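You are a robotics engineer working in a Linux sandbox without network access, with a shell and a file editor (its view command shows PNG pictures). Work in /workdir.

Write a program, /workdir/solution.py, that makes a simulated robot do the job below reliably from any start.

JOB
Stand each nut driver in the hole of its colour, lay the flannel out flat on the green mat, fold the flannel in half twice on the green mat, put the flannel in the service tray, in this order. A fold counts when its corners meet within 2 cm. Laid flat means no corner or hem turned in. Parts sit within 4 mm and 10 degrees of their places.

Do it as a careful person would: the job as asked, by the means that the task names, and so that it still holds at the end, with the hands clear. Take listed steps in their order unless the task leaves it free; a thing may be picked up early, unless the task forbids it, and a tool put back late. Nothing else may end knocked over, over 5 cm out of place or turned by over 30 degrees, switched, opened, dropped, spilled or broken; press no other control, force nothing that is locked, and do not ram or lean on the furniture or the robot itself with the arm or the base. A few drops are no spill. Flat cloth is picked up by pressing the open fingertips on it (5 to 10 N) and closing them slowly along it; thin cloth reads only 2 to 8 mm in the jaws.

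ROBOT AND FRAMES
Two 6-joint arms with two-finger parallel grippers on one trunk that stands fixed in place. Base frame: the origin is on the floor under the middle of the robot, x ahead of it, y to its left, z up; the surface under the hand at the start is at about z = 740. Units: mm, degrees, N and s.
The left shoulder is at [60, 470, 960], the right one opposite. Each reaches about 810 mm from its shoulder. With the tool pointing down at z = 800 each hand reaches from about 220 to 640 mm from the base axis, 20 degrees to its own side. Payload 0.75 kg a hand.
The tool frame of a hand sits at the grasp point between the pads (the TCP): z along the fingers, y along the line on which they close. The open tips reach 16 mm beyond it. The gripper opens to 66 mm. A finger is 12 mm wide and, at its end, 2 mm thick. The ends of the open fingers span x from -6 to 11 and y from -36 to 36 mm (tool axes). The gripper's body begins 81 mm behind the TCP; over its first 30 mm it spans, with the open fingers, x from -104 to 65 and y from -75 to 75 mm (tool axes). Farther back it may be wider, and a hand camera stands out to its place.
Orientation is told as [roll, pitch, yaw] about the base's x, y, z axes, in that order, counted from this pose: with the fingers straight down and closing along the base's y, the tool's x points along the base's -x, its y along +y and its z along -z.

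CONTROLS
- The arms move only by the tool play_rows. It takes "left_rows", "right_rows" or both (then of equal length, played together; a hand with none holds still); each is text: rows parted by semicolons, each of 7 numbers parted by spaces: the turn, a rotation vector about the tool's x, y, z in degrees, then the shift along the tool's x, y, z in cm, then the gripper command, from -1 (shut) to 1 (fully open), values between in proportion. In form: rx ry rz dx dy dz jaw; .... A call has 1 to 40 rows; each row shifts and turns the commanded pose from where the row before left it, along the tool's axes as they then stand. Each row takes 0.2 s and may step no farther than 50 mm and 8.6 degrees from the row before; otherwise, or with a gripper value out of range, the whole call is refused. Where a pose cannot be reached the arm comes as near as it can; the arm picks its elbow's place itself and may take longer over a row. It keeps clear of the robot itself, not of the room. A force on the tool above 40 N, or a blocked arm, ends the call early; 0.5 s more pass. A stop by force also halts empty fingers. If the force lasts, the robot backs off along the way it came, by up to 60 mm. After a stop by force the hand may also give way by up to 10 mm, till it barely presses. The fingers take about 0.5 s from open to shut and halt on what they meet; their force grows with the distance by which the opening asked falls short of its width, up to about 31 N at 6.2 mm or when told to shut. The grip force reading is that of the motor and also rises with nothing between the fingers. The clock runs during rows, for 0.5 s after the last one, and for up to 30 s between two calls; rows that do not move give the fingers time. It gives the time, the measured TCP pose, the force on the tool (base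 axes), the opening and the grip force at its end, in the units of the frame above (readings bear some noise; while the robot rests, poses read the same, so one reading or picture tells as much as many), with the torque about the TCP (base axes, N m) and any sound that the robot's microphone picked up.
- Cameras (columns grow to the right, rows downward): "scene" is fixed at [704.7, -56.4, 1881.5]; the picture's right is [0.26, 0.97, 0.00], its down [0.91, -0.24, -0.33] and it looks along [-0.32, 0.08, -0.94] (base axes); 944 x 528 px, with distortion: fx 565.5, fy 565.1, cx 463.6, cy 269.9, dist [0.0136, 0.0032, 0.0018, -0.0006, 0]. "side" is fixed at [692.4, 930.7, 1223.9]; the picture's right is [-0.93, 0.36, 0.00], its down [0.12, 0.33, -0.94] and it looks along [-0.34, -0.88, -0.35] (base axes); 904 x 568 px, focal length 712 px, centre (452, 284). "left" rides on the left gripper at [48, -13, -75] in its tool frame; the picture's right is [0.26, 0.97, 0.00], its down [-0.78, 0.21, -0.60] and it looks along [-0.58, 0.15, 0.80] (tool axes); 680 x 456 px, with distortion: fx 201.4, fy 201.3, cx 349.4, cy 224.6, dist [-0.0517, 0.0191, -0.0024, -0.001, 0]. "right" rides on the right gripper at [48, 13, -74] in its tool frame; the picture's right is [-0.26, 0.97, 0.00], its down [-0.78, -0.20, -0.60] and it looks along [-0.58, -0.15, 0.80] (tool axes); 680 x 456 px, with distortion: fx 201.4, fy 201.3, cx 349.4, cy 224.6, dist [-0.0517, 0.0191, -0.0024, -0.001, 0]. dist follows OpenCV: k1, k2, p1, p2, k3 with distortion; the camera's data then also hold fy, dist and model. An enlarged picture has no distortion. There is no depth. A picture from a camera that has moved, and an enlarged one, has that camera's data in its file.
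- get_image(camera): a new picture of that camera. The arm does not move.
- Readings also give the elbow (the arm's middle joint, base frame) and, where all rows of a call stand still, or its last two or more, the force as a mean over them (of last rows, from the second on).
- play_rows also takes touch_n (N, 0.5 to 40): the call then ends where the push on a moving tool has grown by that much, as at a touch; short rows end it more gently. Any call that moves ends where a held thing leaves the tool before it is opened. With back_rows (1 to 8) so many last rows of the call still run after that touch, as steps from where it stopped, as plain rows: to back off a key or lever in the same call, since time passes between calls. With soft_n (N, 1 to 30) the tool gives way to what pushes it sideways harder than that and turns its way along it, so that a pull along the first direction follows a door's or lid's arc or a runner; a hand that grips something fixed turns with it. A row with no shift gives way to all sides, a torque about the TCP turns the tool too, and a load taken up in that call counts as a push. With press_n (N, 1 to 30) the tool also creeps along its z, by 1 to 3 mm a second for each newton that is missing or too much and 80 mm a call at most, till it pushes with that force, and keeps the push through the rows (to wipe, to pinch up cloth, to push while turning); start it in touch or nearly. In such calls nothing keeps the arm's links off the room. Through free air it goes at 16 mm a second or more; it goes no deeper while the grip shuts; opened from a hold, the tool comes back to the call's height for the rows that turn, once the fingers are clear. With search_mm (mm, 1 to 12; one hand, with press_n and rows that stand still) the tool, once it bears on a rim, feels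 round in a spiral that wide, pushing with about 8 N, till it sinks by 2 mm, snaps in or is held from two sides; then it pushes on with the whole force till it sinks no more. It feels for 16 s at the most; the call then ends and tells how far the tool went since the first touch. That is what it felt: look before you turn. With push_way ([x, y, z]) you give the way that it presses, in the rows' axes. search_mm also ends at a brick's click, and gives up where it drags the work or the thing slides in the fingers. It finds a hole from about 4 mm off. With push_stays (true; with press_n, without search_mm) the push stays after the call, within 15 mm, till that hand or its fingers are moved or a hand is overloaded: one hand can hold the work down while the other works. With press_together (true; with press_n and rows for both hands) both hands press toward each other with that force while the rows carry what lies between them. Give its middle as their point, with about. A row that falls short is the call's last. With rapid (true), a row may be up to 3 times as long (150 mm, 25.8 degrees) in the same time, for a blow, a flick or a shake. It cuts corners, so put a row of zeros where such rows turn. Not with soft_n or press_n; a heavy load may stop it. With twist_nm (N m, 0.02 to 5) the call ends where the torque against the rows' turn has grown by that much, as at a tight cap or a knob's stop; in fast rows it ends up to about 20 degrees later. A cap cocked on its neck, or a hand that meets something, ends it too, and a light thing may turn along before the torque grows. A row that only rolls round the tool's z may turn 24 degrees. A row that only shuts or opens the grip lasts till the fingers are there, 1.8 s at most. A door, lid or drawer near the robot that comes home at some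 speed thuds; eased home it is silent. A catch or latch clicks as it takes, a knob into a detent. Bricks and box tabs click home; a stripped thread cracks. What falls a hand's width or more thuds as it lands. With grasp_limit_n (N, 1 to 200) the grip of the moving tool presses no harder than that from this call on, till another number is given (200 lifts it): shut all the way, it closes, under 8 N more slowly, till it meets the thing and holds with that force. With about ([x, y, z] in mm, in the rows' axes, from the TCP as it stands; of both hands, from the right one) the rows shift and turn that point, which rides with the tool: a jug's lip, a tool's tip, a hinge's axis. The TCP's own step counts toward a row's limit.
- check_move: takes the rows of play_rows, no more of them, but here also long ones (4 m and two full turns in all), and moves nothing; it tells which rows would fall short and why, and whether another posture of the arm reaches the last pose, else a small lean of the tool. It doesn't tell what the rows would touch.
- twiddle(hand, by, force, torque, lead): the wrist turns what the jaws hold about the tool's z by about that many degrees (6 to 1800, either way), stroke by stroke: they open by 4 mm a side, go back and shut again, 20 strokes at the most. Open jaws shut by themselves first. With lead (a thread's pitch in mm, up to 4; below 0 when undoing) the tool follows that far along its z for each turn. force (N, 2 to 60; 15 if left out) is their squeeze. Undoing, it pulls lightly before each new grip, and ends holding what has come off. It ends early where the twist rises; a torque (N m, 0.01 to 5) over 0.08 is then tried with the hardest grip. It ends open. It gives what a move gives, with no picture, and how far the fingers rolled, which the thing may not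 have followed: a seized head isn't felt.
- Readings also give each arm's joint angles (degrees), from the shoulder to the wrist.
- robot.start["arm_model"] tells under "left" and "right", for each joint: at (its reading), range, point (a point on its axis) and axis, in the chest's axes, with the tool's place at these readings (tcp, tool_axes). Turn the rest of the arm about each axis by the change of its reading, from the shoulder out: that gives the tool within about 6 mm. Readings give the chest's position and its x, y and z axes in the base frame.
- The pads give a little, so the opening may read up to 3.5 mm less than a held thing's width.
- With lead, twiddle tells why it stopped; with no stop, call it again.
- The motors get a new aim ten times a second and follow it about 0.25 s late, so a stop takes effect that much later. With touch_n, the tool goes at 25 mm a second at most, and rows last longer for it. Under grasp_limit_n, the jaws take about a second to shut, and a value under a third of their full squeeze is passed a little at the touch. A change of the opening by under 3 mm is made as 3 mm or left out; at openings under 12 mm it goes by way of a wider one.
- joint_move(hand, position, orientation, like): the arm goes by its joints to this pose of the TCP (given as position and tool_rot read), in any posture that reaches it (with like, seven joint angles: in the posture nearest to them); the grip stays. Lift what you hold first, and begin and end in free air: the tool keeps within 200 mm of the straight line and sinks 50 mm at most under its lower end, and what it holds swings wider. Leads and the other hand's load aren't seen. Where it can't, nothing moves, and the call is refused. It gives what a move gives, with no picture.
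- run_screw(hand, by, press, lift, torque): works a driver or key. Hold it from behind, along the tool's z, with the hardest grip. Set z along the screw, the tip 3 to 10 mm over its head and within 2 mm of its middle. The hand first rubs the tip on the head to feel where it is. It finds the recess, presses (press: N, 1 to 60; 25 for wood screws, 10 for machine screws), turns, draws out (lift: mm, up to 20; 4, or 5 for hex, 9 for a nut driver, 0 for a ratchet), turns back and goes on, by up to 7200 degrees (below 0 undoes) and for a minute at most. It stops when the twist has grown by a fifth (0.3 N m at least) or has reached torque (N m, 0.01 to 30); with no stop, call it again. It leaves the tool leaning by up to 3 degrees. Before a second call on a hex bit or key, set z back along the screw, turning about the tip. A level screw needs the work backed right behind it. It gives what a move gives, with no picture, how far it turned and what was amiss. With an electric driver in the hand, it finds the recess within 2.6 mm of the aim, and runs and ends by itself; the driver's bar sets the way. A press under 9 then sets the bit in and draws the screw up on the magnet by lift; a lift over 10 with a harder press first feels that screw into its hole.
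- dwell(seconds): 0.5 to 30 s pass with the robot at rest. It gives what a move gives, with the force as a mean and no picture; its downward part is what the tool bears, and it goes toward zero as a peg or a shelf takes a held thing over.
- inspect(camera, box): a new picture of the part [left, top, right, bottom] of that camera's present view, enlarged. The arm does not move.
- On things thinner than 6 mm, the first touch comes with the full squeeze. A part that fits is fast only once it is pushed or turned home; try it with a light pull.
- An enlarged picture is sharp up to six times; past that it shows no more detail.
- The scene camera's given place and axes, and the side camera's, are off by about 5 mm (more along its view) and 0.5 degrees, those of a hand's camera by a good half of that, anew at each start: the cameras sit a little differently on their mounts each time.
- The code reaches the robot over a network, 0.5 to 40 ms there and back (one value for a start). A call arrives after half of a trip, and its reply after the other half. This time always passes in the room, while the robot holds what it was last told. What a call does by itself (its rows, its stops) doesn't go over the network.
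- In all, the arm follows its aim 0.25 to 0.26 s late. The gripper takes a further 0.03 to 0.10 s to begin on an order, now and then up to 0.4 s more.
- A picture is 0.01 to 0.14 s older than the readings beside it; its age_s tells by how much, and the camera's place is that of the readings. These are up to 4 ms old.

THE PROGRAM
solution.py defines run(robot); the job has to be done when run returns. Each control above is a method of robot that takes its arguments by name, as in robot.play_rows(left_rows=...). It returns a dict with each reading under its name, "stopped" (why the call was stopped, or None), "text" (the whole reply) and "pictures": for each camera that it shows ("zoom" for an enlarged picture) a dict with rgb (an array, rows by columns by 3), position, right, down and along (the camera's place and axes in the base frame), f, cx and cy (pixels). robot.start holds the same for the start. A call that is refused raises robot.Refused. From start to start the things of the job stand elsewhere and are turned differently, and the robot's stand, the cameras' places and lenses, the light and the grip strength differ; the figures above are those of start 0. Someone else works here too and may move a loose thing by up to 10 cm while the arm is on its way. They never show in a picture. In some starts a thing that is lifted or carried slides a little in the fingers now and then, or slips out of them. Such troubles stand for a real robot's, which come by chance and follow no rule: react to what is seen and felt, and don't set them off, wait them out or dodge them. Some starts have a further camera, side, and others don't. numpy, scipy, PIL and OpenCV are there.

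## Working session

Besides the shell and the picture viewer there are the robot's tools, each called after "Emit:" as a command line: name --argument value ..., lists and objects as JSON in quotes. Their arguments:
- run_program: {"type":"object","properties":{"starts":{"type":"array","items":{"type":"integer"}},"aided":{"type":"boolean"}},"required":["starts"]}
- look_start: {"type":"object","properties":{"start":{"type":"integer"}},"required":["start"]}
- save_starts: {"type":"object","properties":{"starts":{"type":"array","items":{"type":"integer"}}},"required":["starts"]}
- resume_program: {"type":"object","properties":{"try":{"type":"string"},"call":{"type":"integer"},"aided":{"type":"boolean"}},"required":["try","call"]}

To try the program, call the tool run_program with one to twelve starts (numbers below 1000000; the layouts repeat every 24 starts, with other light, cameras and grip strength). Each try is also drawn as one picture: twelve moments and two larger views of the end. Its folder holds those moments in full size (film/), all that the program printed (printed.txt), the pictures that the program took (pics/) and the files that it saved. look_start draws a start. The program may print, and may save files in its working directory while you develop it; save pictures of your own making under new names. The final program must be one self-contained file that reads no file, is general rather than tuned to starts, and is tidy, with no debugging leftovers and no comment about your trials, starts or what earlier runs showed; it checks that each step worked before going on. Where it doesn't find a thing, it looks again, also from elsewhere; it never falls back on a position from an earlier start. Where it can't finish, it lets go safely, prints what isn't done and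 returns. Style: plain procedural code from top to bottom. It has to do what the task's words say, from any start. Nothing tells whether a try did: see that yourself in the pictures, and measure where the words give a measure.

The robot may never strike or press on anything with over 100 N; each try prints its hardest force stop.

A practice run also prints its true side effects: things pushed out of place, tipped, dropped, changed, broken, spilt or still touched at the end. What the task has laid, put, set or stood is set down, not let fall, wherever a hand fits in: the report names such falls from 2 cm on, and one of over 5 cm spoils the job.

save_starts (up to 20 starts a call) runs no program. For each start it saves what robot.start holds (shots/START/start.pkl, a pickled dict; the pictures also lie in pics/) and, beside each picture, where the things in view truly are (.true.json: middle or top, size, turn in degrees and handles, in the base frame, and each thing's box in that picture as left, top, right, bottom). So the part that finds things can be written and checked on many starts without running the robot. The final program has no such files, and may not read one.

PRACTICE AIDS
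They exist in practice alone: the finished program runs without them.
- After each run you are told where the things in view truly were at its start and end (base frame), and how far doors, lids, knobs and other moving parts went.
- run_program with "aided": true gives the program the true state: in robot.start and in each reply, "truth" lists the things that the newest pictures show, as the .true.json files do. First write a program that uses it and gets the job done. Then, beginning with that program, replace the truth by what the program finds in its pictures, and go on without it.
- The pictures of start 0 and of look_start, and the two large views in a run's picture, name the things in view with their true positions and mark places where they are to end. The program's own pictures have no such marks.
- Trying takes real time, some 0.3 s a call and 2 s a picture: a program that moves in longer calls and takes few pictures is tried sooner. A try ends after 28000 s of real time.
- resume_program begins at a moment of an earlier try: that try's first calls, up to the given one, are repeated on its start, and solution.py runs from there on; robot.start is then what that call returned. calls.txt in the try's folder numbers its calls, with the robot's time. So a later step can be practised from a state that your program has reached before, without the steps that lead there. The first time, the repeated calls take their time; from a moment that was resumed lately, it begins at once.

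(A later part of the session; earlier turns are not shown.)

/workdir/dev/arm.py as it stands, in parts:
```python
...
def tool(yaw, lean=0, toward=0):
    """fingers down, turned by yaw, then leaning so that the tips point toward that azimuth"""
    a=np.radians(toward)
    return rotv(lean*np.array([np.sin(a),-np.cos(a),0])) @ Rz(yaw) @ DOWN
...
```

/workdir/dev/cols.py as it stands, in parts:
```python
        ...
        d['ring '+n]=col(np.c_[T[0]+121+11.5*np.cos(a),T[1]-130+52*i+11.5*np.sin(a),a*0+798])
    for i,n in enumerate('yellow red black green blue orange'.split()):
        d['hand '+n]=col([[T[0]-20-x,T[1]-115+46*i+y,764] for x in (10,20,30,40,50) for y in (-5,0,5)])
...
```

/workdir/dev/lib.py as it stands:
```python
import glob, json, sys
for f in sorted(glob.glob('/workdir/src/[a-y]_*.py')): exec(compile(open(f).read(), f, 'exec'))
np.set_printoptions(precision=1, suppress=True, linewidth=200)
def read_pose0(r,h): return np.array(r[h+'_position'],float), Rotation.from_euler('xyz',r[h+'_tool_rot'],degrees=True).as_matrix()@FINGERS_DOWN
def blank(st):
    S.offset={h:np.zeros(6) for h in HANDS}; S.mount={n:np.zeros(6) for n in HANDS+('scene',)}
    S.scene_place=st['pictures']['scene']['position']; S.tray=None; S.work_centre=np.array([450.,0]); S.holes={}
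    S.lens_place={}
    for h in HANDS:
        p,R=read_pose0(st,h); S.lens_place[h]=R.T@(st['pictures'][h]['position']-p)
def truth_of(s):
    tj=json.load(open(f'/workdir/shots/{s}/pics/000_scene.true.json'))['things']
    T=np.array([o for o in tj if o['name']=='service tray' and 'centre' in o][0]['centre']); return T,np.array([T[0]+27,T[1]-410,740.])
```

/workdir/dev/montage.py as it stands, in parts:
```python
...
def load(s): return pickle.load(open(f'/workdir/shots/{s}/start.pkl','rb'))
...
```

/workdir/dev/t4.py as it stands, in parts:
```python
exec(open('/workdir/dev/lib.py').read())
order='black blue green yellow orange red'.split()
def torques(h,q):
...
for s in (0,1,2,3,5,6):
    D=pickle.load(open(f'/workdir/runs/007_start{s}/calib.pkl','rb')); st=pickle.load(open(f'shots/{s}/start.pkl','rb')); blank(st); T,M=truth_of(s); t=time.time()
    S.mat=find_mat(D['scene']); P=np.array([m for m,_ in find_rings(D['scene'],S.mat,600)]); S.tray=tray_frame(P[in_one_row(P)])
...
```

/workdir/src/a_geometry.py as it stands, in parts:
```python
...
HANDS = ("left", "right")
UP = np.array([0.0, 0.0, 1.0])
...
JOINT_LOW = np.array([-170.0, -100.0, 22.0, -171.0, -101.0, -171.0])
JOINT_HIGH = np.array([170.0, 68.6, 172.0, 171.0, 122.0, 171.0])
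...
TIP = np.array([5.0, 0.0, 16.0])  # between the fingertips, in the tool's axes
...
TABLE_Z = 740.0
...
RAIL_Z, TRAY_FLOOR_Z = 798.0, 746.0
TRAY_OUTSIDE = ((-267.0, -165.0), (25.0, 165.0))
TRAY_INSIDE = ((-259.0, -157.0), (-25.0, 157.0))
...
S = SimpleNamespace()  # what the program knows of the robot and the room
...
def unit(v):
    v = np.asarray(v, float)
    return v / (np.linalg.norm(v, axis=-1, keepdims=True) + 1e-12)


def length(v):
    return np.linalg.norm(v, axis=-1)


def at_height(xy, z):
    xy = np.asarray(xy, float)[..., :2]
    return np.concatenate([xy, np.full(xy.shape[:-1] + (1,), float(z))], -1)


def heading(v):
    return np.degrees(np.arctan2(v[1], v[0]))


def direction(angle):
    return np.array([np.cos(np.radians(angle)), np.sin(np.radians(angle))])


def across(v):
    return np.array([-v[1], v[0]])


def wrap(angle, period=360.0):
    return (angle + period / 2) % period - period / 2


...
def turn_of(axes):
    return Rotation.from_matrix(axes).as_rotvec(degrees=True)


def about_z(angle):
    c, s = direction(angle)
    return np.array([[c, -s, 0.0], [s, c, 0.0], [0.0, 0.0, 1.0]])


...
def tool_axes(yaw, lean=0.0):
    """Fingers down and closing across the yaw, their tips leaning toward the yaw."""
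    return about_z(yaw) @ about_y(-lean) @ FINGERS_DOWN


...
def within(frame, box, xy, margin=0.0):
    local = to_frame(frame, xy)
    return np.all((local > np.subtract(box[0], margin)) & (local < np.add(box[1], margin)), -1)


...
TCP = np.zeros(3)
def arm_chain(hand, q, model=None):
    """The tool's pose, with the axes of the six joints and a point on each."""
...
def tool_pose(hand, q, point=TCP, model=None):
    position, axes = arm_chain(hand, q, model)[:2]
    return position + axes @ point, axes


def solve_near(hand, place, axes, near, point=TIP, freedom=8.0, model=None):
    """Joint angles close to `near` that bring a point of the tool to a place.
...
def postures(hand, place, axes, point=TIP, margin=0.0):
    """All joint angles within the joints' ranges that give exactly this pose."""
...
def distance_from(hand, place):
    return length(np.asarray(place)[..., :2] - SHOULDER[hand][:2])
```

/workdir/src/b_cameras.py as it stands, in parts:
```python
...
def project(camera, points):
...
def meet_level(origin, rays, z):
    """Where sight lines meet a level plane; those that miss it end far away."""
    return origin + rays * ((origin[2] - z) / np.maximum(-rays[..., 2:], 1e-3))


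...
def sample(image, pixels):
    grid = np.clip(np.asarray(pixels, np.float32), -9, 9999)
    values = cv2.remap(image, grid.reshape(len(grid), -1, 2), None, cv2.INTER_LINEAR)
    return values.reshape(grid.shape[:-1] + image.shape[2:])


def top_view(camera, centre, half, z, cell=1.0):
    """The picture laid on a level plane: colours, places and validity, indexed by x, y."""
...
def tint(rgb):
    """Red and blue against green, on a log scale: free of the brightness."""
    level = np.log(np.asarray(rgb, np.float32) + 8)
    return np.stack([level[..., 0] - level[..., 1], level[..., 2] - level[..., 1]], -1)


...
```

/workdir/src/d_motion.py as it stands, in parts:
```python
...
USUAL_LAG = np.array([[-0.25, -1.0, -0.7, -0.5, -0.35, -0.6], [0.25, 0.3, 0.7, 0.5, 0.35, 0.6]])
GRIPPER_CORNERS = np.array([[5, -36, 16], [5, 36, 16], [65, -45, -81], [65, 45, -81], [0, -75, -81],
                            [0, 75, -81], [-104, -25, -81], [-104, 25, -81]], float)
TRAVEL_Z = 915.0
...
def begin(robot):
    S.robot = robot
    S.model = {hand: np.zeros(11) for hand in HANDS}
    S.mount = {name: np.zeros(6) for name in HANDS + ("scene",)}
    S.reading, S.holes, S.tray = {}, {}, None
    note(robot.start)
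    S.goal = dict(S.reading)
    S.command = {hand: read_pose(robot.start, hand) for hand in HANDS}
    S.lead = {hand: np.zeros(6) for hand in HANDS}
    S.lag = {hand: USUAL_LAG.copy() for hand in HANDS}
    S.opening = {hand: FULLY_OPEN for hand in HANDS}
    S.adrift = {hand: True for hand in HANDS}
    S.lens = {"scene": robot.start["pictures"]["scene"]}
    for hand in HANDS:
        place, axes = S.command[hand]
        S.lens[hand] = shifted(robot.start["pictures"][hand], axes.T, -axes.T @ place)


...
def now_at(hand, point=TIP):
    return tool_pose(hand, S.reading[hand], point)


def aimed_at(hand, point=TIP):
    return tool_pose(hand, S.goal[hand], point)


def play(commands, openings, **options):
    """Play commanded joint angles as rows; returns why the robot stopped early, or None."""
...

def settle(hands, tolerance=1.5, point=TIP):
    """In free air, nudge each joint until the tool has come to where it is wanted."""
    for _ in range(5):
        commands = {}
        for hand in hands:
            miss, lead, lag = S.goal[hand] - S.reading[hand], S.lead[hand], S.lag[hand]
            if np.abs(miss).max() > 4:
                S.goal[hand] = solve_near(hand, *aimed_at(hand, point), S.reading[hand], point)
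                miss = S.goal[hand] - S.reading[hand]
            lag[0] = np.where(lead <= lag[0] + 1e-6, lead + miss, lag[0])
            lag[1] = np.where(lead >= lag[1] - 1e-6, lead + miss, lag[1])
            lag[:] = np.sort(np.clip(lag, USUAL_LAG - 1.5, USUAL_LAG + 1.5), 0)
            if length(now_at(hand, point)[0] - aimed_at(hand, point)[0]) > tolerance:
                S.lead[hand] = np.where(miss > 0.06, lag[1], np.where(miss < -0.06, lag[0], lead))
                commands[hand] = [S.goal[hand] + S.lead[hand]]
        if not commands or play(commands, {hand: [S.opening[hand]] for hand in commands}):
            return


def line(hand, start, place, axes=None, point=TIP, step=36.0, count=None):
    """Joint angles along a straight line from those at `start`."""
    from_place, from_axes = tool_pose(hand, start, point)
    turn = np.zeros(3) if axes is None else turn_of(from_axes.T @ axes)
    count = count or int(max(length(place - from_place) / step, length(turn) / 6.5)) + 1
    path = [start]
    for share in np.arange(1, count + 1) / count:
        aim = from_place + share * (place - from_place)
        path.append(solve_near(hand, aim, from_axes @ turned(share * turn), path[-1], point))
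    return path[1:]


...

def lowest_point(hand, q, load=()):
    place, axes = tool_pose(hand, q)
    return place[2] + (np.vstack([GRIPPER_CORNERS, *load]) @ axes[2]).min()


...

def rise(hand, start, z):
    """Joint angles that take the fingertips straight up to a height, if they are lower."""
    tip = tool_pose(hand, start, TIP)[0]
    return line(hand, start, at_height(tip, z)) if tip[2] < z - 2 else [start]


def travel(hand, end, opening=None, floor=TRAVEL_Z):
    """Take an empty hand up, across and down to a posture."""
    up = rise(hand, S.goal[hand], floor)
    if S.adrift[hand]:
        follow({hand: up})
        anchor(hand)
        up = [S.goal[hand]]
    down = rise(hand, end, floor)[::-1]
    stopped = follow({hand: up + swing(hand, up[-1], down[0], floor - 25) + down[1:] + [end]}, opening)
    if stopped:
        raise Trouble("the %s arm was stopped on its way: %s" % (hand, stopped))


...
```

```bash
cd /workdir; head -n 48 runs/008_start0/log.txt | cut -c1-220; echo ...; sed -n '/^survey/,$p' runs/008_start0/log.txt | grep -v "^left_\|^right_" | cut -c1-1300; grep -c anchor runs/008_start*/log.txt; grep -h "TEXT\|refused" runs/008_start*/log.txt | cut -c1-400
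```

```text
t: 0.0
left_position: [293.9, 198.3, 1108.4]
left_tool_rot: [0.9, 0.9, -0.1]
left_ft_force: [0.9, -0.3, 0.2]
left_moment: [0.03, 0.03, 0.04]
left_width: 66.0
left_grasp_force: 0.1
left_joint angles: [49.2, 1.5, 0.0, 79.1, 0.1, 100.7, 49.1]
left_elbow: [103.9, 418.9, 1258.0]
right_position: [282.1, -57.4, 1106.5]
right_tool_rot: [-1.1, 0.8, 0.4]
right_ft_force: [0.6, 0.2, 1.1]
right_moment: [-0.02, 0.0, 0.0]
right_width: 66.0
right_grasp_force: 0.1
right_joint angles: [61.6, 28.1, 0.0, 40.4, 0.2, 112.8, 61.2]
right_elbow: [152.0, -299.1, 1196.1]
chest position: [-0.1, 0.0, 960.0]
chest axes: [[1.0, 0.0004, 0.0], [-0.0004, 1.0, 0.0], [0.0, 0.0, 1.0]]
[   1    0.8] n0 {'anchor': 1} | l [ 289.   198.  1090.4] e[ 0.3 -0.5 -2.1] q[-49   2  79   0 101 -49] F[ 1 -2  3] w66.0 g0 
[   1    1.5] n0 {'anchor': 1} | r [ 277.3  -57.1 1086.3] e[ 0.4  0.6 -4.2] q[ 62  29  40   0 113  61] F[0 1 4] w66.0 g0 
[   4    4.2] n11  | l [247.  471.2 986.5] e[-3.   1.2 -3.5] q[  0 -31 130   1  81   0] F[ 4 -1  2] w66.0 g0 
[   7    7.9] n16  | r [ 245.9 -471.4  986.8] e[-4.1 -1.4 -3.2] q[  0 -31 130  -1  82   0] F[5 1 2] w66.0 g0 
[  14   12.1] n13  | l [250.6 170.9 894.7] e[ 0.6  2.3 -5.3] q[-57   7 111   0  63 -37] F[-3  6  0] w66.0 g0 
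[  19   15.8] n16  | l [308.1  37.2 958. ] e[-1.9  0.2 -2. ] q[-54  21  79 -18  70  61] F[-6  8 -2] w66.0 g0 
[  22   17.5] n6  | l [338.3 161.9 881.8] e[-2.7  4.1 -8.2] q[-49  18  97   0  66  65] F[ 5 -6 -2] w66.0 g0 
[  23   18.4] n1  | l [341.2 157.4 890.1] e[ 0.2 -0.4  0.1] q[-49  18  96   0  66  64] F[ 1  0 -4] w66.0 g0 
[  27   23.0] n20  | l [448.   69.1 896.6] e[-1.   2.  -3.4] q[-50  39  60  14  74 -63] F[-8 10  0] w66.0 g0 
[  31   25.9] n12  | l [295.2 284.6 984. ] e[-1.2 -0.7  4. ] q[-38 -10 112   0  76  20] F[ 6 -4  2] w66.0 g0 
[  35   29.6] n16  | l [415.9 191.4 931.6] e[ 1.3 -1.6  1.6] q[-37  20  84   0  75 -75] F[-8  4  0] w66.0 g0 
[  37   30.9] n4  | l [427.4 215.6 924.5] e[ 0.   0.3 -5.5] q[-36  19  87   4  73 -63] F[ 8 -8 -1] w66.0 g0 
[  40   33.1] n8  | l [466.6 285.5 901.1] e[-0.7  0.2  1.1] q[-26  13 102   6  50 -20] F[ 9 -5  0] w66.0 g0 
[  42   35.0] n7  | l [426.9 356.1 930.6] e[-0.3  0.9  0.6] q[-17   6 105  -2  64  19] F[ 8 -2  0] w66.0 g0 
[  45   37.3] n9  | l [250.  468.9 993.1] e[ 0.  -1.1  3.1] q[  0 -32 129   0  82   0] F[4 0 2] w66.0 g0 
[  47   40.4] n13  | r [ 351.6 -319.2  895. ] e[-0.7 -2.5 -5. ] q[ 28   2 117   0  61 -45] F[-6 -3 -1] w66.0 g0 
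[  52   44.2] n16  | r [ 474.4 -193.6  957.5] e[-1.7 -0.8 -2.5] q[ 40  21  79 -18  70  62] F[-7 -7 -2] w66.0 g0 
[  54   45.9] n6  | r [ 348.3 -171.5  882.2] e[-5.1 -2.  -7.8] q[45 18 97  0 66 64] F[ 7  7 -1] w66.0 g0 
[  55   46.6] n1  | r [ 354.2 -167.2  891.4] e[0.7 2.3 1.4] q[45 18 96  0 66 64] F[ 0  0 -4] w66.0 g0 
[  59   51.1] n20  | r [436.5 -56.1 897.3] e[-0.5 -0.2 -2.7] q[ 43  39  60  14  74 -62] F[-10  -9  -1] w66.0 g0 
[  62   54.0] n12  | r [ 250.3 -225.1  981.7] e[ 0.3 -2.8  1.7] q[ 52  -7 110   0  77  16] F[6 5 1] w66.0 g0 
[  66   57.8] n16  | r [315.1 -95.8 931.9] e[1.4 2.6 1.9] q[ 56  21  83   0  76 -74] F[-5 -8 -2] w66.0 g0 
[  71   62.5] n21  | r [ 249.  -469.4  991.9] e[-1.   0.6  1.9] q[  0 -31 129   0  82   0] F[4 1 2] w66.0 g0 
survey miss 0.08 [ 440.4 -128.7    0.3] {'black': array([532.4, 152.4]), 'blue': array([532.1, 204.4]), 'green': array([531.8, 256.5]), 'yellow': array([531.5, 308.6]), 'orange': array([531.4, 360.6]), 'red': array([530.
       [ 0.4, -0.5, -0.2, -0.2,  0.2,  0.6]]), 'right': array([[-0.3, -1.3, -0.9, -0.1, -0. , -0.2],
       [ 0.3, -0.6,  0.1, -0.1,  0.1,  0.4]])}
t: 62.5
left_position: [252.6, 470.3, 1007.6]
left_tool_rot: [0.0, -0.7, 0.4]
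...
survey miss 0.08 [ 440.4 -128.7    0.3] {'black': array([532.4, 152.4]), 'blue': array([532.1, 204.4]), 'green': array([531.8, 256.5]), 'yellow': array([531.5, 308.6]), 'orange': array([531.4, 360.6]), 'red': array([530.7, 412.7])} {'left': array([ 0.6, -0.4,  0.4, -1.2,  1.2,  2. ,  2.7, -1.2, -0.4,  0.1,  0.2]), 'right': array([ 1.9, -0.4,  0. , -4.9, -0.8,  2.3, -2.4,  0.7, -0.5, -0.4,  0.3])} {'left': array([ 0.9, -1.2, -0.6, -0.5, -0.3,  0. ]), 'right': array([-1.3,  5.8,  0.1, -0.2, -0.3, -0. ]), 'scene': array([-0.4,  1. , -4.6, -0.1,  0.2,  0.2])} {'left': array([[-0.3, -1.4, -1. , -0.4, -0.3,  0.1],
       [ 0.4, -0.5, -0.2, -0.2,  0.2,  0.6]]), 'right': array([[-0.3, -1.3, -0.9, -0.1, -0. , -0.2],
       [ 0.3, -0.6,  0.1, -0.1,  0.1,  0.4]])}
t: 62.5
right joints allow a turn about the tool's z of: [170.0, -170.0]
chest position: [-0.1, 0.0, 960.0]
chest axes: [[1.0, 0.0, 0.0], [0.0, 1.0, 0.0], [0.0, 0.0, 1.0]]
STATE surveyed t 62.5
[  80   69.7] n10  | l [367.4 310.5 852.2] e[ 0.5 -2.1  2.2] q[-38  -1 137  41  25 -73] F[ 0 -1  3] w66.0 g0 
[  81   70.5] n1  | l [368.  313.1 850.3] e[1.  0.5 0.3] q[-37  -1 137  41  25 -72] F[ 0 -1  2] w66.0 g0 
[  82   71.2] n1  | l [365.5 314.4 848.6] e[-1.5  1.9 -1.4] q[-38  -1 137  41  25 -73] F[0 2 2] w66.0 g0 
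[  82   71.9] n1  | l [367.  312.1 851.4] e[ 0.  -0.5  1.4] q[-38  -1 137  42  25 -73] F[ 4 -5 -3] w66.0 g0 
[  83   72.7] n1  | l [367.1 311.3 849.9] e[ 0.2 -1.3 -0.1] q[-38  -1 137  41  24 -73] F[-1 -2  2] w66.0 g0 
[  83   73.4] n1  | l [366.  313.5 849. ] e[-0.9  1.  -1. ] q[-38  -1 137  41  25 -73] F[0 1 2] w66.0 g0 
[  84   74.5] n3  | l [366.9 311.3 810.7] e[-0.  -1.2  0.7] q[-37   6 139  53  19 -86] F[ 0 -1  2] w66.0 g0 
[  84   75.2] n1  | l [367.5 312.4 809.8] e[ 0.5 -0.1 -0.2] q[-37   7 139  54  19 -86] F[ 0 -2  2] w66.0 g0 
[  85   75.9] n1  | l [365.3 313.7 809.2] e[ 0.4  2.2 -0.8] q[-37   6 139  55  19 -88] F[ 6 -3 -3] w66.0 g0 
[  86   76.6] n1  | l [367.3 309.3 812.3] e[ 2.3 -2.2  2.3] q[-38   6 139  56  19 -87] F[ 0  1 -5] w66.0 g0 
[  86   77.3] n1  | l [362.9 311.2 808.8] e[-2.  -0.3 -1.2] q[-38   6 139  55  18 -90] F[ 0 -2  3] w66.0 g0 
[  87   78.0] n1  | l [363.7 312.5 808.9] e[-1.2  0.9 -1.1] q[-37   6 139  53  19 -86] F[-5  3  1] w66.0 g0 
[  87   78.7] n1  | l [367.6 311.5 811. ] e[ 2.7 -0.   1. ] q[-38   6 139  57  19 -90] F[-2  4  3] w66.0 g0 
[  88   79.4] n1  | l [365.2 311.3 809.7] e[ 0.2 -0.2 -0.3] q[-38   6 139  55  19 -88] F[ 0  0 -4] w66.0 g0 
[  89   81.3] n7  | l [343.3 282.3 850.6] e[ 0.  -1.   0.6] q[-46  -1 137  44  29 -82] F[-1  0  3] w66.0 g0 
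[  90   82.1] n1  | l [342.2 283.1 848.2] e[-1.1 -0.1 -1.8] q[-46   0 137  43  29 -83] F[-1  0  1] w66.0 g0 
[  90   82.8] n1  | l [344.1 284.  850. ] e[0.8 0.8 0. ] q[-46  -1 137  44  29 -82] F[ 5 -5 -2] w66.0 g0 
[  91   83.5] n1  | l [342.4 284.5 849.2] e[-0.8  1.2 -0.8] q[-46  -1 137  43  29 -81] F[ 3 -4 -4] w66.0 g0 
[  91   84.2] n1  | l [343.  284.8 849.9] e[-0.3  1.5 -0.1] q[-46  -1 137  44  29 -82] F[ 1  2 -4] w66.0 g0 
[  92   84.9] n1  | l [343.1 282.5 850.5] e[-0.2 -0.8  0.5] q[-46  -1 137  43  29 -81] F[-2  2 -5] w66.0 g0 
[  92   86.0] n3  | l [342.5 282.1 809.3] e[-0.8 -1.2 -0.7] q[-46   7 139  56  22 -96] F[ 1 -1  2] w66.0 g0 
[  93   86.7] n1  | l [342.9 283.5 809.2] e[-0.3  0.2 -0.8] q[-46   7 139  56  23 -95] F[ 3 -4 -4] w66.0 g0 
[  94   87.4] n1  | l [342.8 283.9 809.7] e[-0.4  0.6 -0.3] q[-46   7 139  55  22 -95] F[ 2 -4 -4] w66.0 g0 
[  94   88.3] n1  | l [344.  283.8 810.3] e[0.7 0.5 0.3] q[-46   7 139  56  23 -96] F[ 4 -3 -4] w66.0 g0 
[  95   89.0] n1  | l [343.6 283.1 810.5] e[ 0.3 -0.2  0.5] q[-46   7 139  56  22 -96] F[ 5 -4 -4] w66.0 g0 
[  95   89.7] n1  | l [341.9 281.1 810.8] e[ 0.6 -1.2  0.8] q[-46   6 139  56  23 -97] F[ 5 -3 -2] w66.0 g0 
[  96   90.4] n1  | l [341.  281.5 810.3] e[-0.3 -0.7  0.3] q[-46   6 139  56  23 -96] F[ 3 -6 -4] w66.0 g0 
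[  96   91.1] n1  | l [340.5 283.5 809.7] e[-0.8  1.3 -0.3] q[-46   6 139  55  23 -95] F[-4  3  2] w66.0 g0 
[  96   92.0] n1  | l [342. 282. 809.] e[ 0.8 -0.3 -1. ] q[-46   7 139  56  23 -95] F[-4  4  2] w66.0 g0 
[  97   92.7] n1  | l [341.6 282.5 809. ] e[ 0.3  0.2 -1. ] q[-46   7 139  55  23 -95] F[ 6 -4 -3] w66.0 g0 
[  98   93.6] n1  | l [339.9 282.4 810.1] e[-1.4  0.1  0.1] q[-46   6 139  55  23 -95] F[ 3 -4 -4] w66.0 g0 
[ 100   96.0] n9  | l [371.9 387.7 851.1] e[-1.6  1.2  1.1] q[-22  -6 144  33  18 -52] F[ 1 -2  4] w66.0 g0 
[ 100   96.7] n1  | l [372.6 387.1 848.1] e[-0.9  0.6 -1.9] q[-22  -6 144  33  17 -51] F[-6  3  1] w66.0 g0 
[ 101   97.4] n1  | l [373.4 387.6 852.5] e[-0.1  1.1  2.5] q[-22  -6 143  32  18 -51] F[ 1  2 -4] w66.0 g0 
[ 102   98.1] n1  | l [374.4 385.6 851.5] e[ 0.9 -0.9  1.5] q[-22  -6 144  35  17 -53] F[2 1 4] w66.0 g0 
[ 102   98.8] n1  | l [370.8 385.4 847.9] e[-2.7 -1.1 -2.1] q[-22  -6 144  32  18 -51] F[-6  1  0] w66.0 g0 
[ 103   99.6] n1  | l [374.2 387.1 850.8] e[0.7 0.6 0.8] q[-21  -6 143  32  18 -51] F[ 1  0 -3] w66.0 g0 
[ 104  100.7] n3  | l [374.4 387.  811.5] e[0.8 0.5 1.5] q[-21   2 145  47  10 -66] F[ 1 -2  3] w66.0 g0 
[ 104  101.4] n1  | l [373.6 385.2 809. ] e[ 0.1 -1.3 -1. ] q[-21   2 145  49   9 -67] F[2 0 2] w66.0 g0 
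[ 105  102.1] n1  | l [372.7 385.6 809.7] e[-0.8 -1.  -0.3] q[-21   2 145  49  10 -67] F[ 6  0 -3] w66.0 g0 
[ 105  103.0] n1  | l [373.1 386.9 810.4] e[-0.4  0.4  0.4] q[-21   2 145  46  10 -65] F[ 0  1 -2] w66.0 g0 
[ 106  103.7] n1  | l [373.3 386.1 810.5] e[1.7 0.6 0.5] q[-21   2 145  48  10 -67] F[ 6 -1 -4] w66.0 g0 
[ 107  104.4] n1  | l [370.9 385.6 809.4] e[-0.6  0.1 -0.6] q[-21   2 145  48  10 -67] F[ 4 -2 -2] w66.0 g0 
[ 107  105.1] n1  | l [371.6 385.2 809.9] e[ 0.  -0.3 -0.1] q[-21   2 145  50  10 -68] F[ 6 -4  0] w66.0 g0 
[ 108  107.1] n7  | l [364.5 365.6 848.8] e[-0.9  0.2 -1.2] q[-27  -6 143  38  20 -61] F[ 1 -1  3] w66.0 g0 
[ 109  107.9] n1  | l [365.4 365.3 849.6] e[ 0.  -0.1 -0.4] q[-27  -6 143  37  19 -61] F[ 2 -3 -4] w66.0 g0 
[ 110  109.3] n3  | l [365.  366.1 809.9] e[-0.4  0.7 -0.1] q[-26   2 145  53  13 -76] F[ 0 -1  2] w66.0 g0 
[ 111  110.0] n1  | l [365.8 366.1 809.7] e[ 0.4  0.7 -0.3] q[-26   3 144  54  13 -78] F[0 1 2] w66.0 g0 
[ 112  110.7] n1  | l [364.  365.3 809.1] e[-1.5 -0.1 -0.9] q[-27   2 144  53  13 -76] F[ 5 -2 -4] w66.0 g0 
[ 112  111.4] n1  | l [364.9 364.6 810.2] e[-0.5 -0.8  0.1] q[-27   2 144  53  13 -77] F[ 6 -4 -2] w66.0 g0 
[ 113  112.1] n1  | l [365.3 366.1 810.2] e[-0.1  0.7  0.1] q[-26   2 145  54  13 -77] F[ 2 -2 -3] w66.0 g0 
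[ 113  112.8] n1  | l [366.  365.8 810.6] e[0.6 0.4 0.6] q[-26   2 144  53  13 -77] F[-4  5  1] w66.0 g0 
[ 114  113.5] n1  | l [365.  364.3 810.4] e[ 1.6 -0.1  0.4] q[-27   2 144  54  13 -78] F[ 6 -1 -3] w66.0 g0 
[ 114  114.2] n1  | l [361.4 363.9 809.5] e[-2.  -0.5 -0.5] q[-27   2 145  52  13 -76] F[ 6 -2 -4] w66.0 g0 
[ 115  114.9] n1  | l [363.1 364.3 809.7] e[-0.3 -0.2 -0.3] q[-27   2 145  55  13 -79] F[ 1 -2  0] w66.0 g0 
[ 116  116.8] n6  | l [363.4 389.1 851.8] e[0.7 0.1 1.8] q[-22  -8 146  34  18 -53] F[ 0 -2  3] w66.0 g0 
[ 117  117.5] n1  | l [361.8 389.3 848.9] e[-1.   0.3 -1.1] q[-22  -8 146  32  17 -51] F[ 0 -2  1] w66.0 g0 
[ 118  118.2] n1  | l [362.8 389.8 850.2] e[0.1 0.7 0.2] q[-22  -8 146  33  17 -52] F[ 6 -1 -1] w66.0 g0 
[ 118  119.0] n1  | l [362.9 390.1 850.1] e[0.2 1.  0.1] q[-22  -8 146  34  17 -53] F[ 0 -1  0] w66.0 g0 
[ 119  119.8] n1  | l [361.7 389.  849.5] e[-1.1 -0.1 -0.5] q[-22  -8 145  34  18 -53] F[-4  4  0] w66.0 g0 
[ 119  120.5] n1  | l [362.2 388.6 849.4] e[-0.6 -0.5 -0.6] q[-22  -8 145  34  18 -52] F[-6  0  0] w66.0 g0 
[ 120  121.6] n3  | l [361.9 387.9 810.1] e[-0.8 -1.1  0.1] q[-21   1 147  49  10 -67] F[ 1 -1  3] w66.0 g0 
[ 120  122.3] n1  | l [363.1 387.9 810.1] e[ 0.4 -1.1  0.1] q[-21   1 147  49  10 -68] F[ 1 -2  2] w66.0 g0 
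[ 121  123.0] n1  | l [362.4 389.2 809.7] e[-0.4  0.2 -0.3] q[-21   1 147  49   9 -67] F[ 5 -4 -3] w66.0 g0 
[ 121  123.8] n1  | l [360.7 389.7 809.6] e[ 0.   1.7 -0.4] q[-21   1 147  53  10 -73] F[ 6  0 -2] w66.0 g0 
[ 122  124.5] n1  | l [359.8 388.5 809.9] e[-1.   0.5 -0.1] q[-21   0 147  50  10 -69] F[ 0  2 -1] w66.0 g0 
[ 123  125.2] n1  | l [362.1 387.  810.3] e[ 1.3 -1.   0.3] q[-21   1 147  51  10 -69] F[-4  2  1] w66.0 g0 
[ 123  125.9] n1  | l [359.8 386.3 809.6] e[-1.  -1.7 -0.4] q[-21   0 147  47  10 -66] F[ 4 -2 -3] w66.0 g0 
[ 124  126.6] n1  | l [362.1 389.8 810.4] e[1.4 1.8 0.4] q[-21   1 147  53  10 -72] F[ 6 -1 -2] w66.0 g0 
[ 124  127.3] n1  | l [360.6 386.9 810.7] e[-0.1 -1.1  0.7] q[-21   0 147  49  10 -68] F[ 5 -3 -3] w66.0 g0 
runs/008_start0/log.txt:2
runs/008_start10/log.txt:2
runs/008_start14/log.txt:2
```

```bash
cd /workdir && python3 - <<'E'
s=open('src/d_motion.py').read()
a=s.index('def settle'); b=s.index('def line(')
s=s[:a]+'''def settle(hands, tolerance=2.0, point=TIP):
    """In free air, nudge the joints that are off until the tool has come to where it is wanted."""
    for turn in range(4):
        commands = {}
        for hand in hands:
            if np.abs(S.goal[hand] - S.reading[hand]).max() > 3:
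                S.goal[hand] = solve_near(hand, *aimed_at(hand, point), S.reading[hand], point)
            miss, lead, lag = S.goal[hand] - S.reading[hand], S.lead[hand], S.lag[hand]
            pushing = np.array([lead <= lag[0] + 1e-6, lead >= lag[1] - 1e-6])
            if turn == 0 and not S.adrift[hand]:
                lag[:] = np.sort(np.clip(lag + 0.4 * miss * pushing, USUAL_LAG - 1.2, USUAL_LAG + 1.2), 0)
            place = now_at(hand, point)[0]
            if length(place - aimed_at(hand, point)[0]) > tolerance:
                _, _, spins, points = arm_chain(hand, S.reading[hand])
                matters = np.radians(np.abs(miss)) * length(np.cross(spins, place - points)) > 0.4 * tolerance
                middle, half = lag.mean(0), 0.4 * (lag[1] - lag[0])
                nudged = np.where(miss > 0, np.maximum(lead + 0.8 * miss, middle + half),
                                  np.minimum(lead + 0.8 * miss, middle - half))
                S.lead[hand] = np.where(matters, nudged, lead)
                if matters.any():
                    commands[hand] = [S.goal[hand] + S.lead[hand]]
        if not commands or play(commands, {hand: [S.opening[hand]] for hand in commands}):
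            return


'''+s[b:]
a=s.index('def lowest_point'); b=s.index('def rise')
s=s[:a]+'''def headroom(hand, q, load=()):
    """How far the gripper and its load are above the things that stand on the table."""
    place, axes = tool_pose(hand, q)
    points = place + np.vstack([GRIPPER_CORNERS, *load]) @ axes.T
    tops = np.where(points[:, 0] < 175, 845.0, 830.0)
    if S.holes:
        tops[within(S.tray, TRAY_OUTSIDE, points, 60)] = 785.0
        tops[within(S.tray, ((-25, -165), (25, 165)), points, 15)] = RAIL_Z + 8
        for colour in S.standing:
            tops[length(points[:, :2] - S.holes[colour]) < 42] = 888.0
    return (points[:, 2] - tops).min()


def swing(hand, start, end, load=(), spare=20.0, step=40.0):
    """Joint angles from one posture to another, raised where the gripper would come too low."""
    poses = [tool_pose(hand, start + share * (end - start)) for share in np.linspace(0, 1, 13)]
    count = int(12 * max(max(length(b[0] - a[0]) / step, length(turn_of(a[1].T @ b[1])) / 7.0)
                         for a, b in zip(poses, poses[1:]))) + 1
    count = max(count, int(np.abs(end - start).max() / 9) + 1)
    path = start + np.linspace(0, 1, count + 1)[:, None] * (end - start)
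    for _ in range(3):
        lack = np.array([max(0.0, spare - headroom(hand, q, load)) for q in path])
        lack[[0, -1]] = 0
        if lack.max() < 2:
            break
        rows = np.arange(len(path))
        lift = np.max(lack[:, None] - 15.0 * np.abs(rows[:, None] - rows), 0).clip(0)
        for i in rows[1:-1]:
            place, axes = tool_pose(hand, path[i])
            path[i] = solve_near(hand, place + lift[i] * UP, axes, path[i], TCP, 1.5)
    return list(path[1:])


'''+s[b:]
s=s.replace("swing(hand, up[-1], down[0], floor - 25)","swing(hand, up[-1], down[0])").replace("S.reading, S.holes, S.tray = {}, {}, None","S.reading, S.holes, S.tray, S.standing = {}, {}, None, set()")
s=s.replace("[0, 75, -81], [-104, -25, -81], [-104, 25, -81]], float)","[0, 75, -81], [-104, -25, -81], [-104, 25, -81], [-55, 0, -70], [0, 0, -40]], float)")
open('src/d_motion.py','w').write(s)
E
cat > src/f_drivers.py <<'E'
# ---------------------------------------------------------------- the nut drivers

HANDLE_LENGTH, DRIVER_LENGTH, AXIS_HEIGHT = 76.0, 126.0, 10.3
GRIP_TO_TIP = 98.0
HUES = {"red": (-4, 22), "orange": (-52, 18), "yellow": (-86, 16), "green": (-138, 28), "blue": (122, 35)}
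DISC = cv2.getStructuringElement(cv2.MORPH_ELLIPSE, (11, 11))


def handle_masks(view, colour):
    """Masks of a colour in a top view, from a generous one to a strict one."""
    view = cv2.GaussianBlur(view, (0, 0), 1.0)
    shade = tint(view)
    if colour == "black":
        level = view.max(-1) + 150 * length(shade) * (view.max(-1) / 150)
        return [level < limit for limit in np.geomspace(190, 60, 9)]
    hue, tolerance = HUES[colour]
    like = np.abs(wrap(np.degrees(np.arctan2(shade[..., 1], shade[..., 0])) - hue)) < tolerance
    strength = length(shade) * np.minimum(view.max(-1) / 130, 1.0)
    return [like & (strength > limit) for limit in np.geomspace(0.22, 1.2, 11)]


def ground_at(xy):
    return TRAY_FLOOR_Z if within(S.tray, TRAY_INSIDE, xy) else TABLE_Z


def find_driver(camera, colour, centre, half):
    """A lying driver: the middle of its handle and the heading of its shaft, or None."""
    level = ground_at(centre) + AXIS_HEIGHT
    view, places, valid = top_view(camera, centre, half, level)
    found = []
    for mask in handle_masks(view, colour):
        mask = cv2.morphologyEx((mask & valid).astype(np.uint8), cv2.MORPH_CLOSE, DISC[2:-2, 2:-2])
        count, labels, stats, _ = cv2.connectedComponentsWithStats(cv2.morphologyEx(mask, cv2.MORPH_OPEN, DISC))
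        for label in np.flatnonzero((stats[:, 4] > 1000) & (stats[:, 4] < 2900)):
            cells = places[labels == label]
            way = np.linalg.eigh(np.cov(cells.T))[1][:, 1]
            local = (cells - cells.mean(0)) @ np.array([way, across(way)]).T
            size = np.ptp(local, axis=0) + 1
            if 70 < size[0] < 98 and 18 < size[1] < 36 and len(cells) > 0.7 * size.prod():
                middle = cells.mean(0) + way * (local[:, 0].max() + local[:, 0].min()) / 2
                signs = [shaft_contrast(camera, middle, sign * way, level) for sign in (1, -1)]
                if max(signs) > 12:
                    found.append(np.r_[middle, way if signs[0] > signs[1] else -way])
    if not found:
        return None
    found = np.array(found)
    alike = length(found[:, None] - found) < 6
    best = np.median(found[alike[alike.sum(1).argmax()]], 0)
    z = ground_at(best) + AXIS_HEIGHT
    middle = meet_level(camera["position"], unit(at_height(best, level) - camera["position"]), z)
    return SimpleNamespace(middle=middle, heading=heading(best[2:]))


def shaft_contrast(camera, middle, way, z):
    """How much a thin rod stands out from the ground beyond this end of a handle."""
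    along, aside = np.meshgrid(np.arange(50.0, 82.0, 2), np.arange(-10.0, 10.1, 1), indexing="ij")
    points = at_height(middle + along[..., None] * way + aside[..., None] * across(way), z)
    strip = sample(camera["rgb"].astype(np.float32), project(camera, points))
    rod = strip[:, 6:15]
    stands_out = np.minimum(length(rod - strip[:, :2].mean(1, keepdims=True)),
                            length(rod - strip[:, -2:].mean(1, keepdims=True)))
    return np.percentile(stands_out.max(1), 30)


def grip_geometry(lean):
    """For fingers that touch the ground at this lean: the gripped point and the shaft's way, in the tool."""
    way = np.array([-np.cos(np.radians(lean)), 0, np.sin(np.radians(lean))])
    down = np.array([way[2], 0, -way[0]])
    return np.array([9.0, 0, 16.0]) - (AXIS_HEIGHT - 1.0) * down - 4.0 * way, way


def upright_axes(way, yaw):
    """The tool's axes that hold a shaft straight down, with the fingers pointing toward the yaw."""
    lean = np.degrees(np.arctan2(-way[0], way[2]))
    return tool_axes(yaw, lean) @ about_z(180)


def posture_cost(q):
    near_end = np.maximum(0, 12 - np.minimum(q - JOINT_LOW, JOINT_HIGH - q))
    return near_end.sum() + max(0, 16 - abs(q[4]))


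def plan_standing(hand, hole, tip, way, start):
    """The best posture with the shaft's tip just over a hole: (cost, posture), or None."""
    plans = []
    for turn in range(-30, 31, 5):
        axes = upright_axes(way, S.tray[2] + turn)
        before = at_height(hole - 50 * direction(S.tray[2]), RAIL_Z + 35)
        for q in postures(hand, at_height(hole, RAIL_Z + 12), axes, tip, 2):
            ends = [p for place in (before, at_height(hole, TRAY_FLOOR_Z))
                    for p in postures(hand, place, axes, tip, 2) if np.abs(p - q).max() < 60]
            if len(ends) == 2:
                cost = max(posture_cost(p) for p in ends + [q]) + 0.15 * abs(turn)
                plans.append((cost + 0.02 * np.abs(q - start)[3:].sum(), q))
    return min(plans, key=lambda plan: plan[0], default=None)


def plan_driver(driver, hole, hands=HANDS):
    """The hand, lean and posture with which a driver is best picked up to be stood in a hole."""
    place = driver.middle + at_height(direction(driver.heading), 0) * (DRIVER_LENGTH - GRIP_TO_TIP - HANDLE_LENGTH / 2)
    plans = []
    for hand in hands:
        for lean in (26, 22, 30, 34, 18):
            point, way = grip_geometry(lean)
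            for q in postures(hand, place, tool_axes(driver.heading, lean), point, 1):
                standing = plan_standing(hand, hole, point + GRIP_TO_TIP * way, way, q)
                if standing:
                    cost = standing[0] + 0.5 * posture_cost(q) + 0.4 * abs(lean - 26) + 0.02 * distance_from(hand, place)
                    plans.append(SimpleNamespace(cost=cost, hand=hand, lean=lean, point=point, way=way, place=place,
                                                 axes=tool_axes(driver.heading, lean), posture=q))
    return min(plans, key=lambda plan: plan.cost, default=None)


E
cat >> dev/lib.py <<'E'
def blank(st):
    class R: start=st
    begin(R)
E
cat > dev/t5.py <<'E'
exec(open('/workdir/dev/lib.py').read())
order='black blue green yellow orange red'.split(); lying='yellow red black green blue orange'.split()
seen=set()
for s in range(24):
    st=pickle.load(open(f'shots/{s}/start.pkl','rb')); blank(st); T,M=truth_of(s)
    S.tray=np.array([T[0]+121,T[1],0.]); c=st['pictures']['scene']; o=[]; t=time.time()
    for i,n in enumerate(lying):
        d=find_driver(c,n,T[:2]-[20,0],(260,300)); o.append(None if d is None else np.r_[d.middle[:2]-[T[0]-45,T[1]-115+46*i],d.heading])
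    ok=np.array([x for x in o if x is not None]); m=np.median(ok,0)
    print(s,[n for n,x in zip(lying,o) if x is None],'spread',np.abs(ok-m).max(0),'%.1fs'%(time.time()-t),end=' ')
    if tuple(T) not in seen:
        seen.add(tuple(T))
        for i,n in enumerate(lying):
            hole=np.array([T[0]+121,T[1]-130+52*order.index(n)])
            p=plan_driver(SimpleNamespace(middle=np.array([T[0]-45,T[1]-115+46*i,756.]),heading=0),hole)
            print('NONE' if p is None else '%s%d/%.0f'%(p.hand[0],p.lean,p.cost),end=' ')
    print()
E
python3 dev/t5.py; grep -n "62.5 s" runs/008_start0/calls.txt; for s in 10 14; do grep STATE runs/008_start$s/log.txt; done
```

```text
0 [] spread [ 53.  148.1   0.4] 0.6s l26/13 l26/13 l26/12 l26/11 l30/12 l30/12 
1 [] spread [1.3 1.7 0.5] 0.6s l26/14 l26/14 l26/13 l26/12 l26/13 l34/14 
2 [] spread [3.  2.  4.1] 0.6s l26/16 l26/15 l26/18 l26/14 l26/14 l26/12 
3 [] spread [1.5 2.1 0.7] 0.6s l26/13 l26/13 l26/13 l30/14 l34/14 l34/15 
4 [] spread [0.5 1.8 1. ] 0.6s 
5 [] spread [3.5 1.9 0.5] 0.6s l26/15 l26/14 l26/14 l26/13 l26/13 l22/15 
6 ['black'] spread [1.  0.4 0.2] 0.7s l26/14 l26/14 l26/13 l26/12 l26/12 l26/11 
7 ['black'] spread [1.  0.4 0.8] 0.6s l26/16 l26/15 l26/17 l26/14 l26/14 l26/14 
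8 [] spread [1.  1.7 1.1] 0.6s 
9 [] spread [0.9 1.7 0.7] 0.6s 
10 ['black'] spread [0.5 0.4 0.4] 0.6s r26/24 l26/19 r26/16 l26/18 l26/21 l26/14 
11 ['yellow', 'black'] spread [0.5 1.1 0.3] 0.7s 
12 [] spread [3.6 0.7 0.5] 0.7s 
13 [] spread [0.9 2.  2.2] 0.6s 
14 [] spread [2.1 1.5 0.5] 0.5s l26/12 l26/9 l26/10 l26/10 l26/9 l26/11 
15 [] spread [1.5 0.7 0.3] 0.6s 
16 ['orange'] spread [ 62.9 233.6 102.9] 0.6s 
17 ['orange'] spread [5.  1.8 0.5] 0.7s 
18 ['yellow', 'black', 'blue', 'orange'] spread [0.  0.1 0.3] 0.6s l26/16 l26/15 l26/17 l26/14 l26/13 l26/12 
19 [] spread [3.  1.  0.6] 0.6s 
20 [] spread [2.  3.2 2.7] 0.6s l26/15 l26/14 l26/15 l26/13 l26/12 l26/12 
21 ['black'] spread [3.9 1.2 0.4] 0.6s 
22 [] spread [0.7 1.8 1.1] 0.6s 
23 ['black'] spread [0.7 1.5 2.2] 0.6s 
40:40 62.5 s play_rows
STATE surveyed t 70.3
STATE surveyed t 61.9
```

```bash
cd /workdir && cat > dev/t6.py <<'E'
exec(open('/workdir/dev/lib.py').read())
ims=[]
for s in (0,6,7,11,16,18):
    st=pickle.load(open(f'shots/{s}/start.pkl','rb')); blank(st); T,M=truth_of(s)
    for n in ('scene','left'):
        c=st['pictures'][n]; v,_,_=top_view(c,T[:2]-[20,0],(100,170),756,.7); ims.append(v[...,::-1].astype(np.uint8))
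cv2.imwrite('dev/v.jpg',np.vstack([np.hstack(ims[i:i+4]) for i in (0,4,8)]))
E
python3 dev/t6.py
```

```text
(no output)
```

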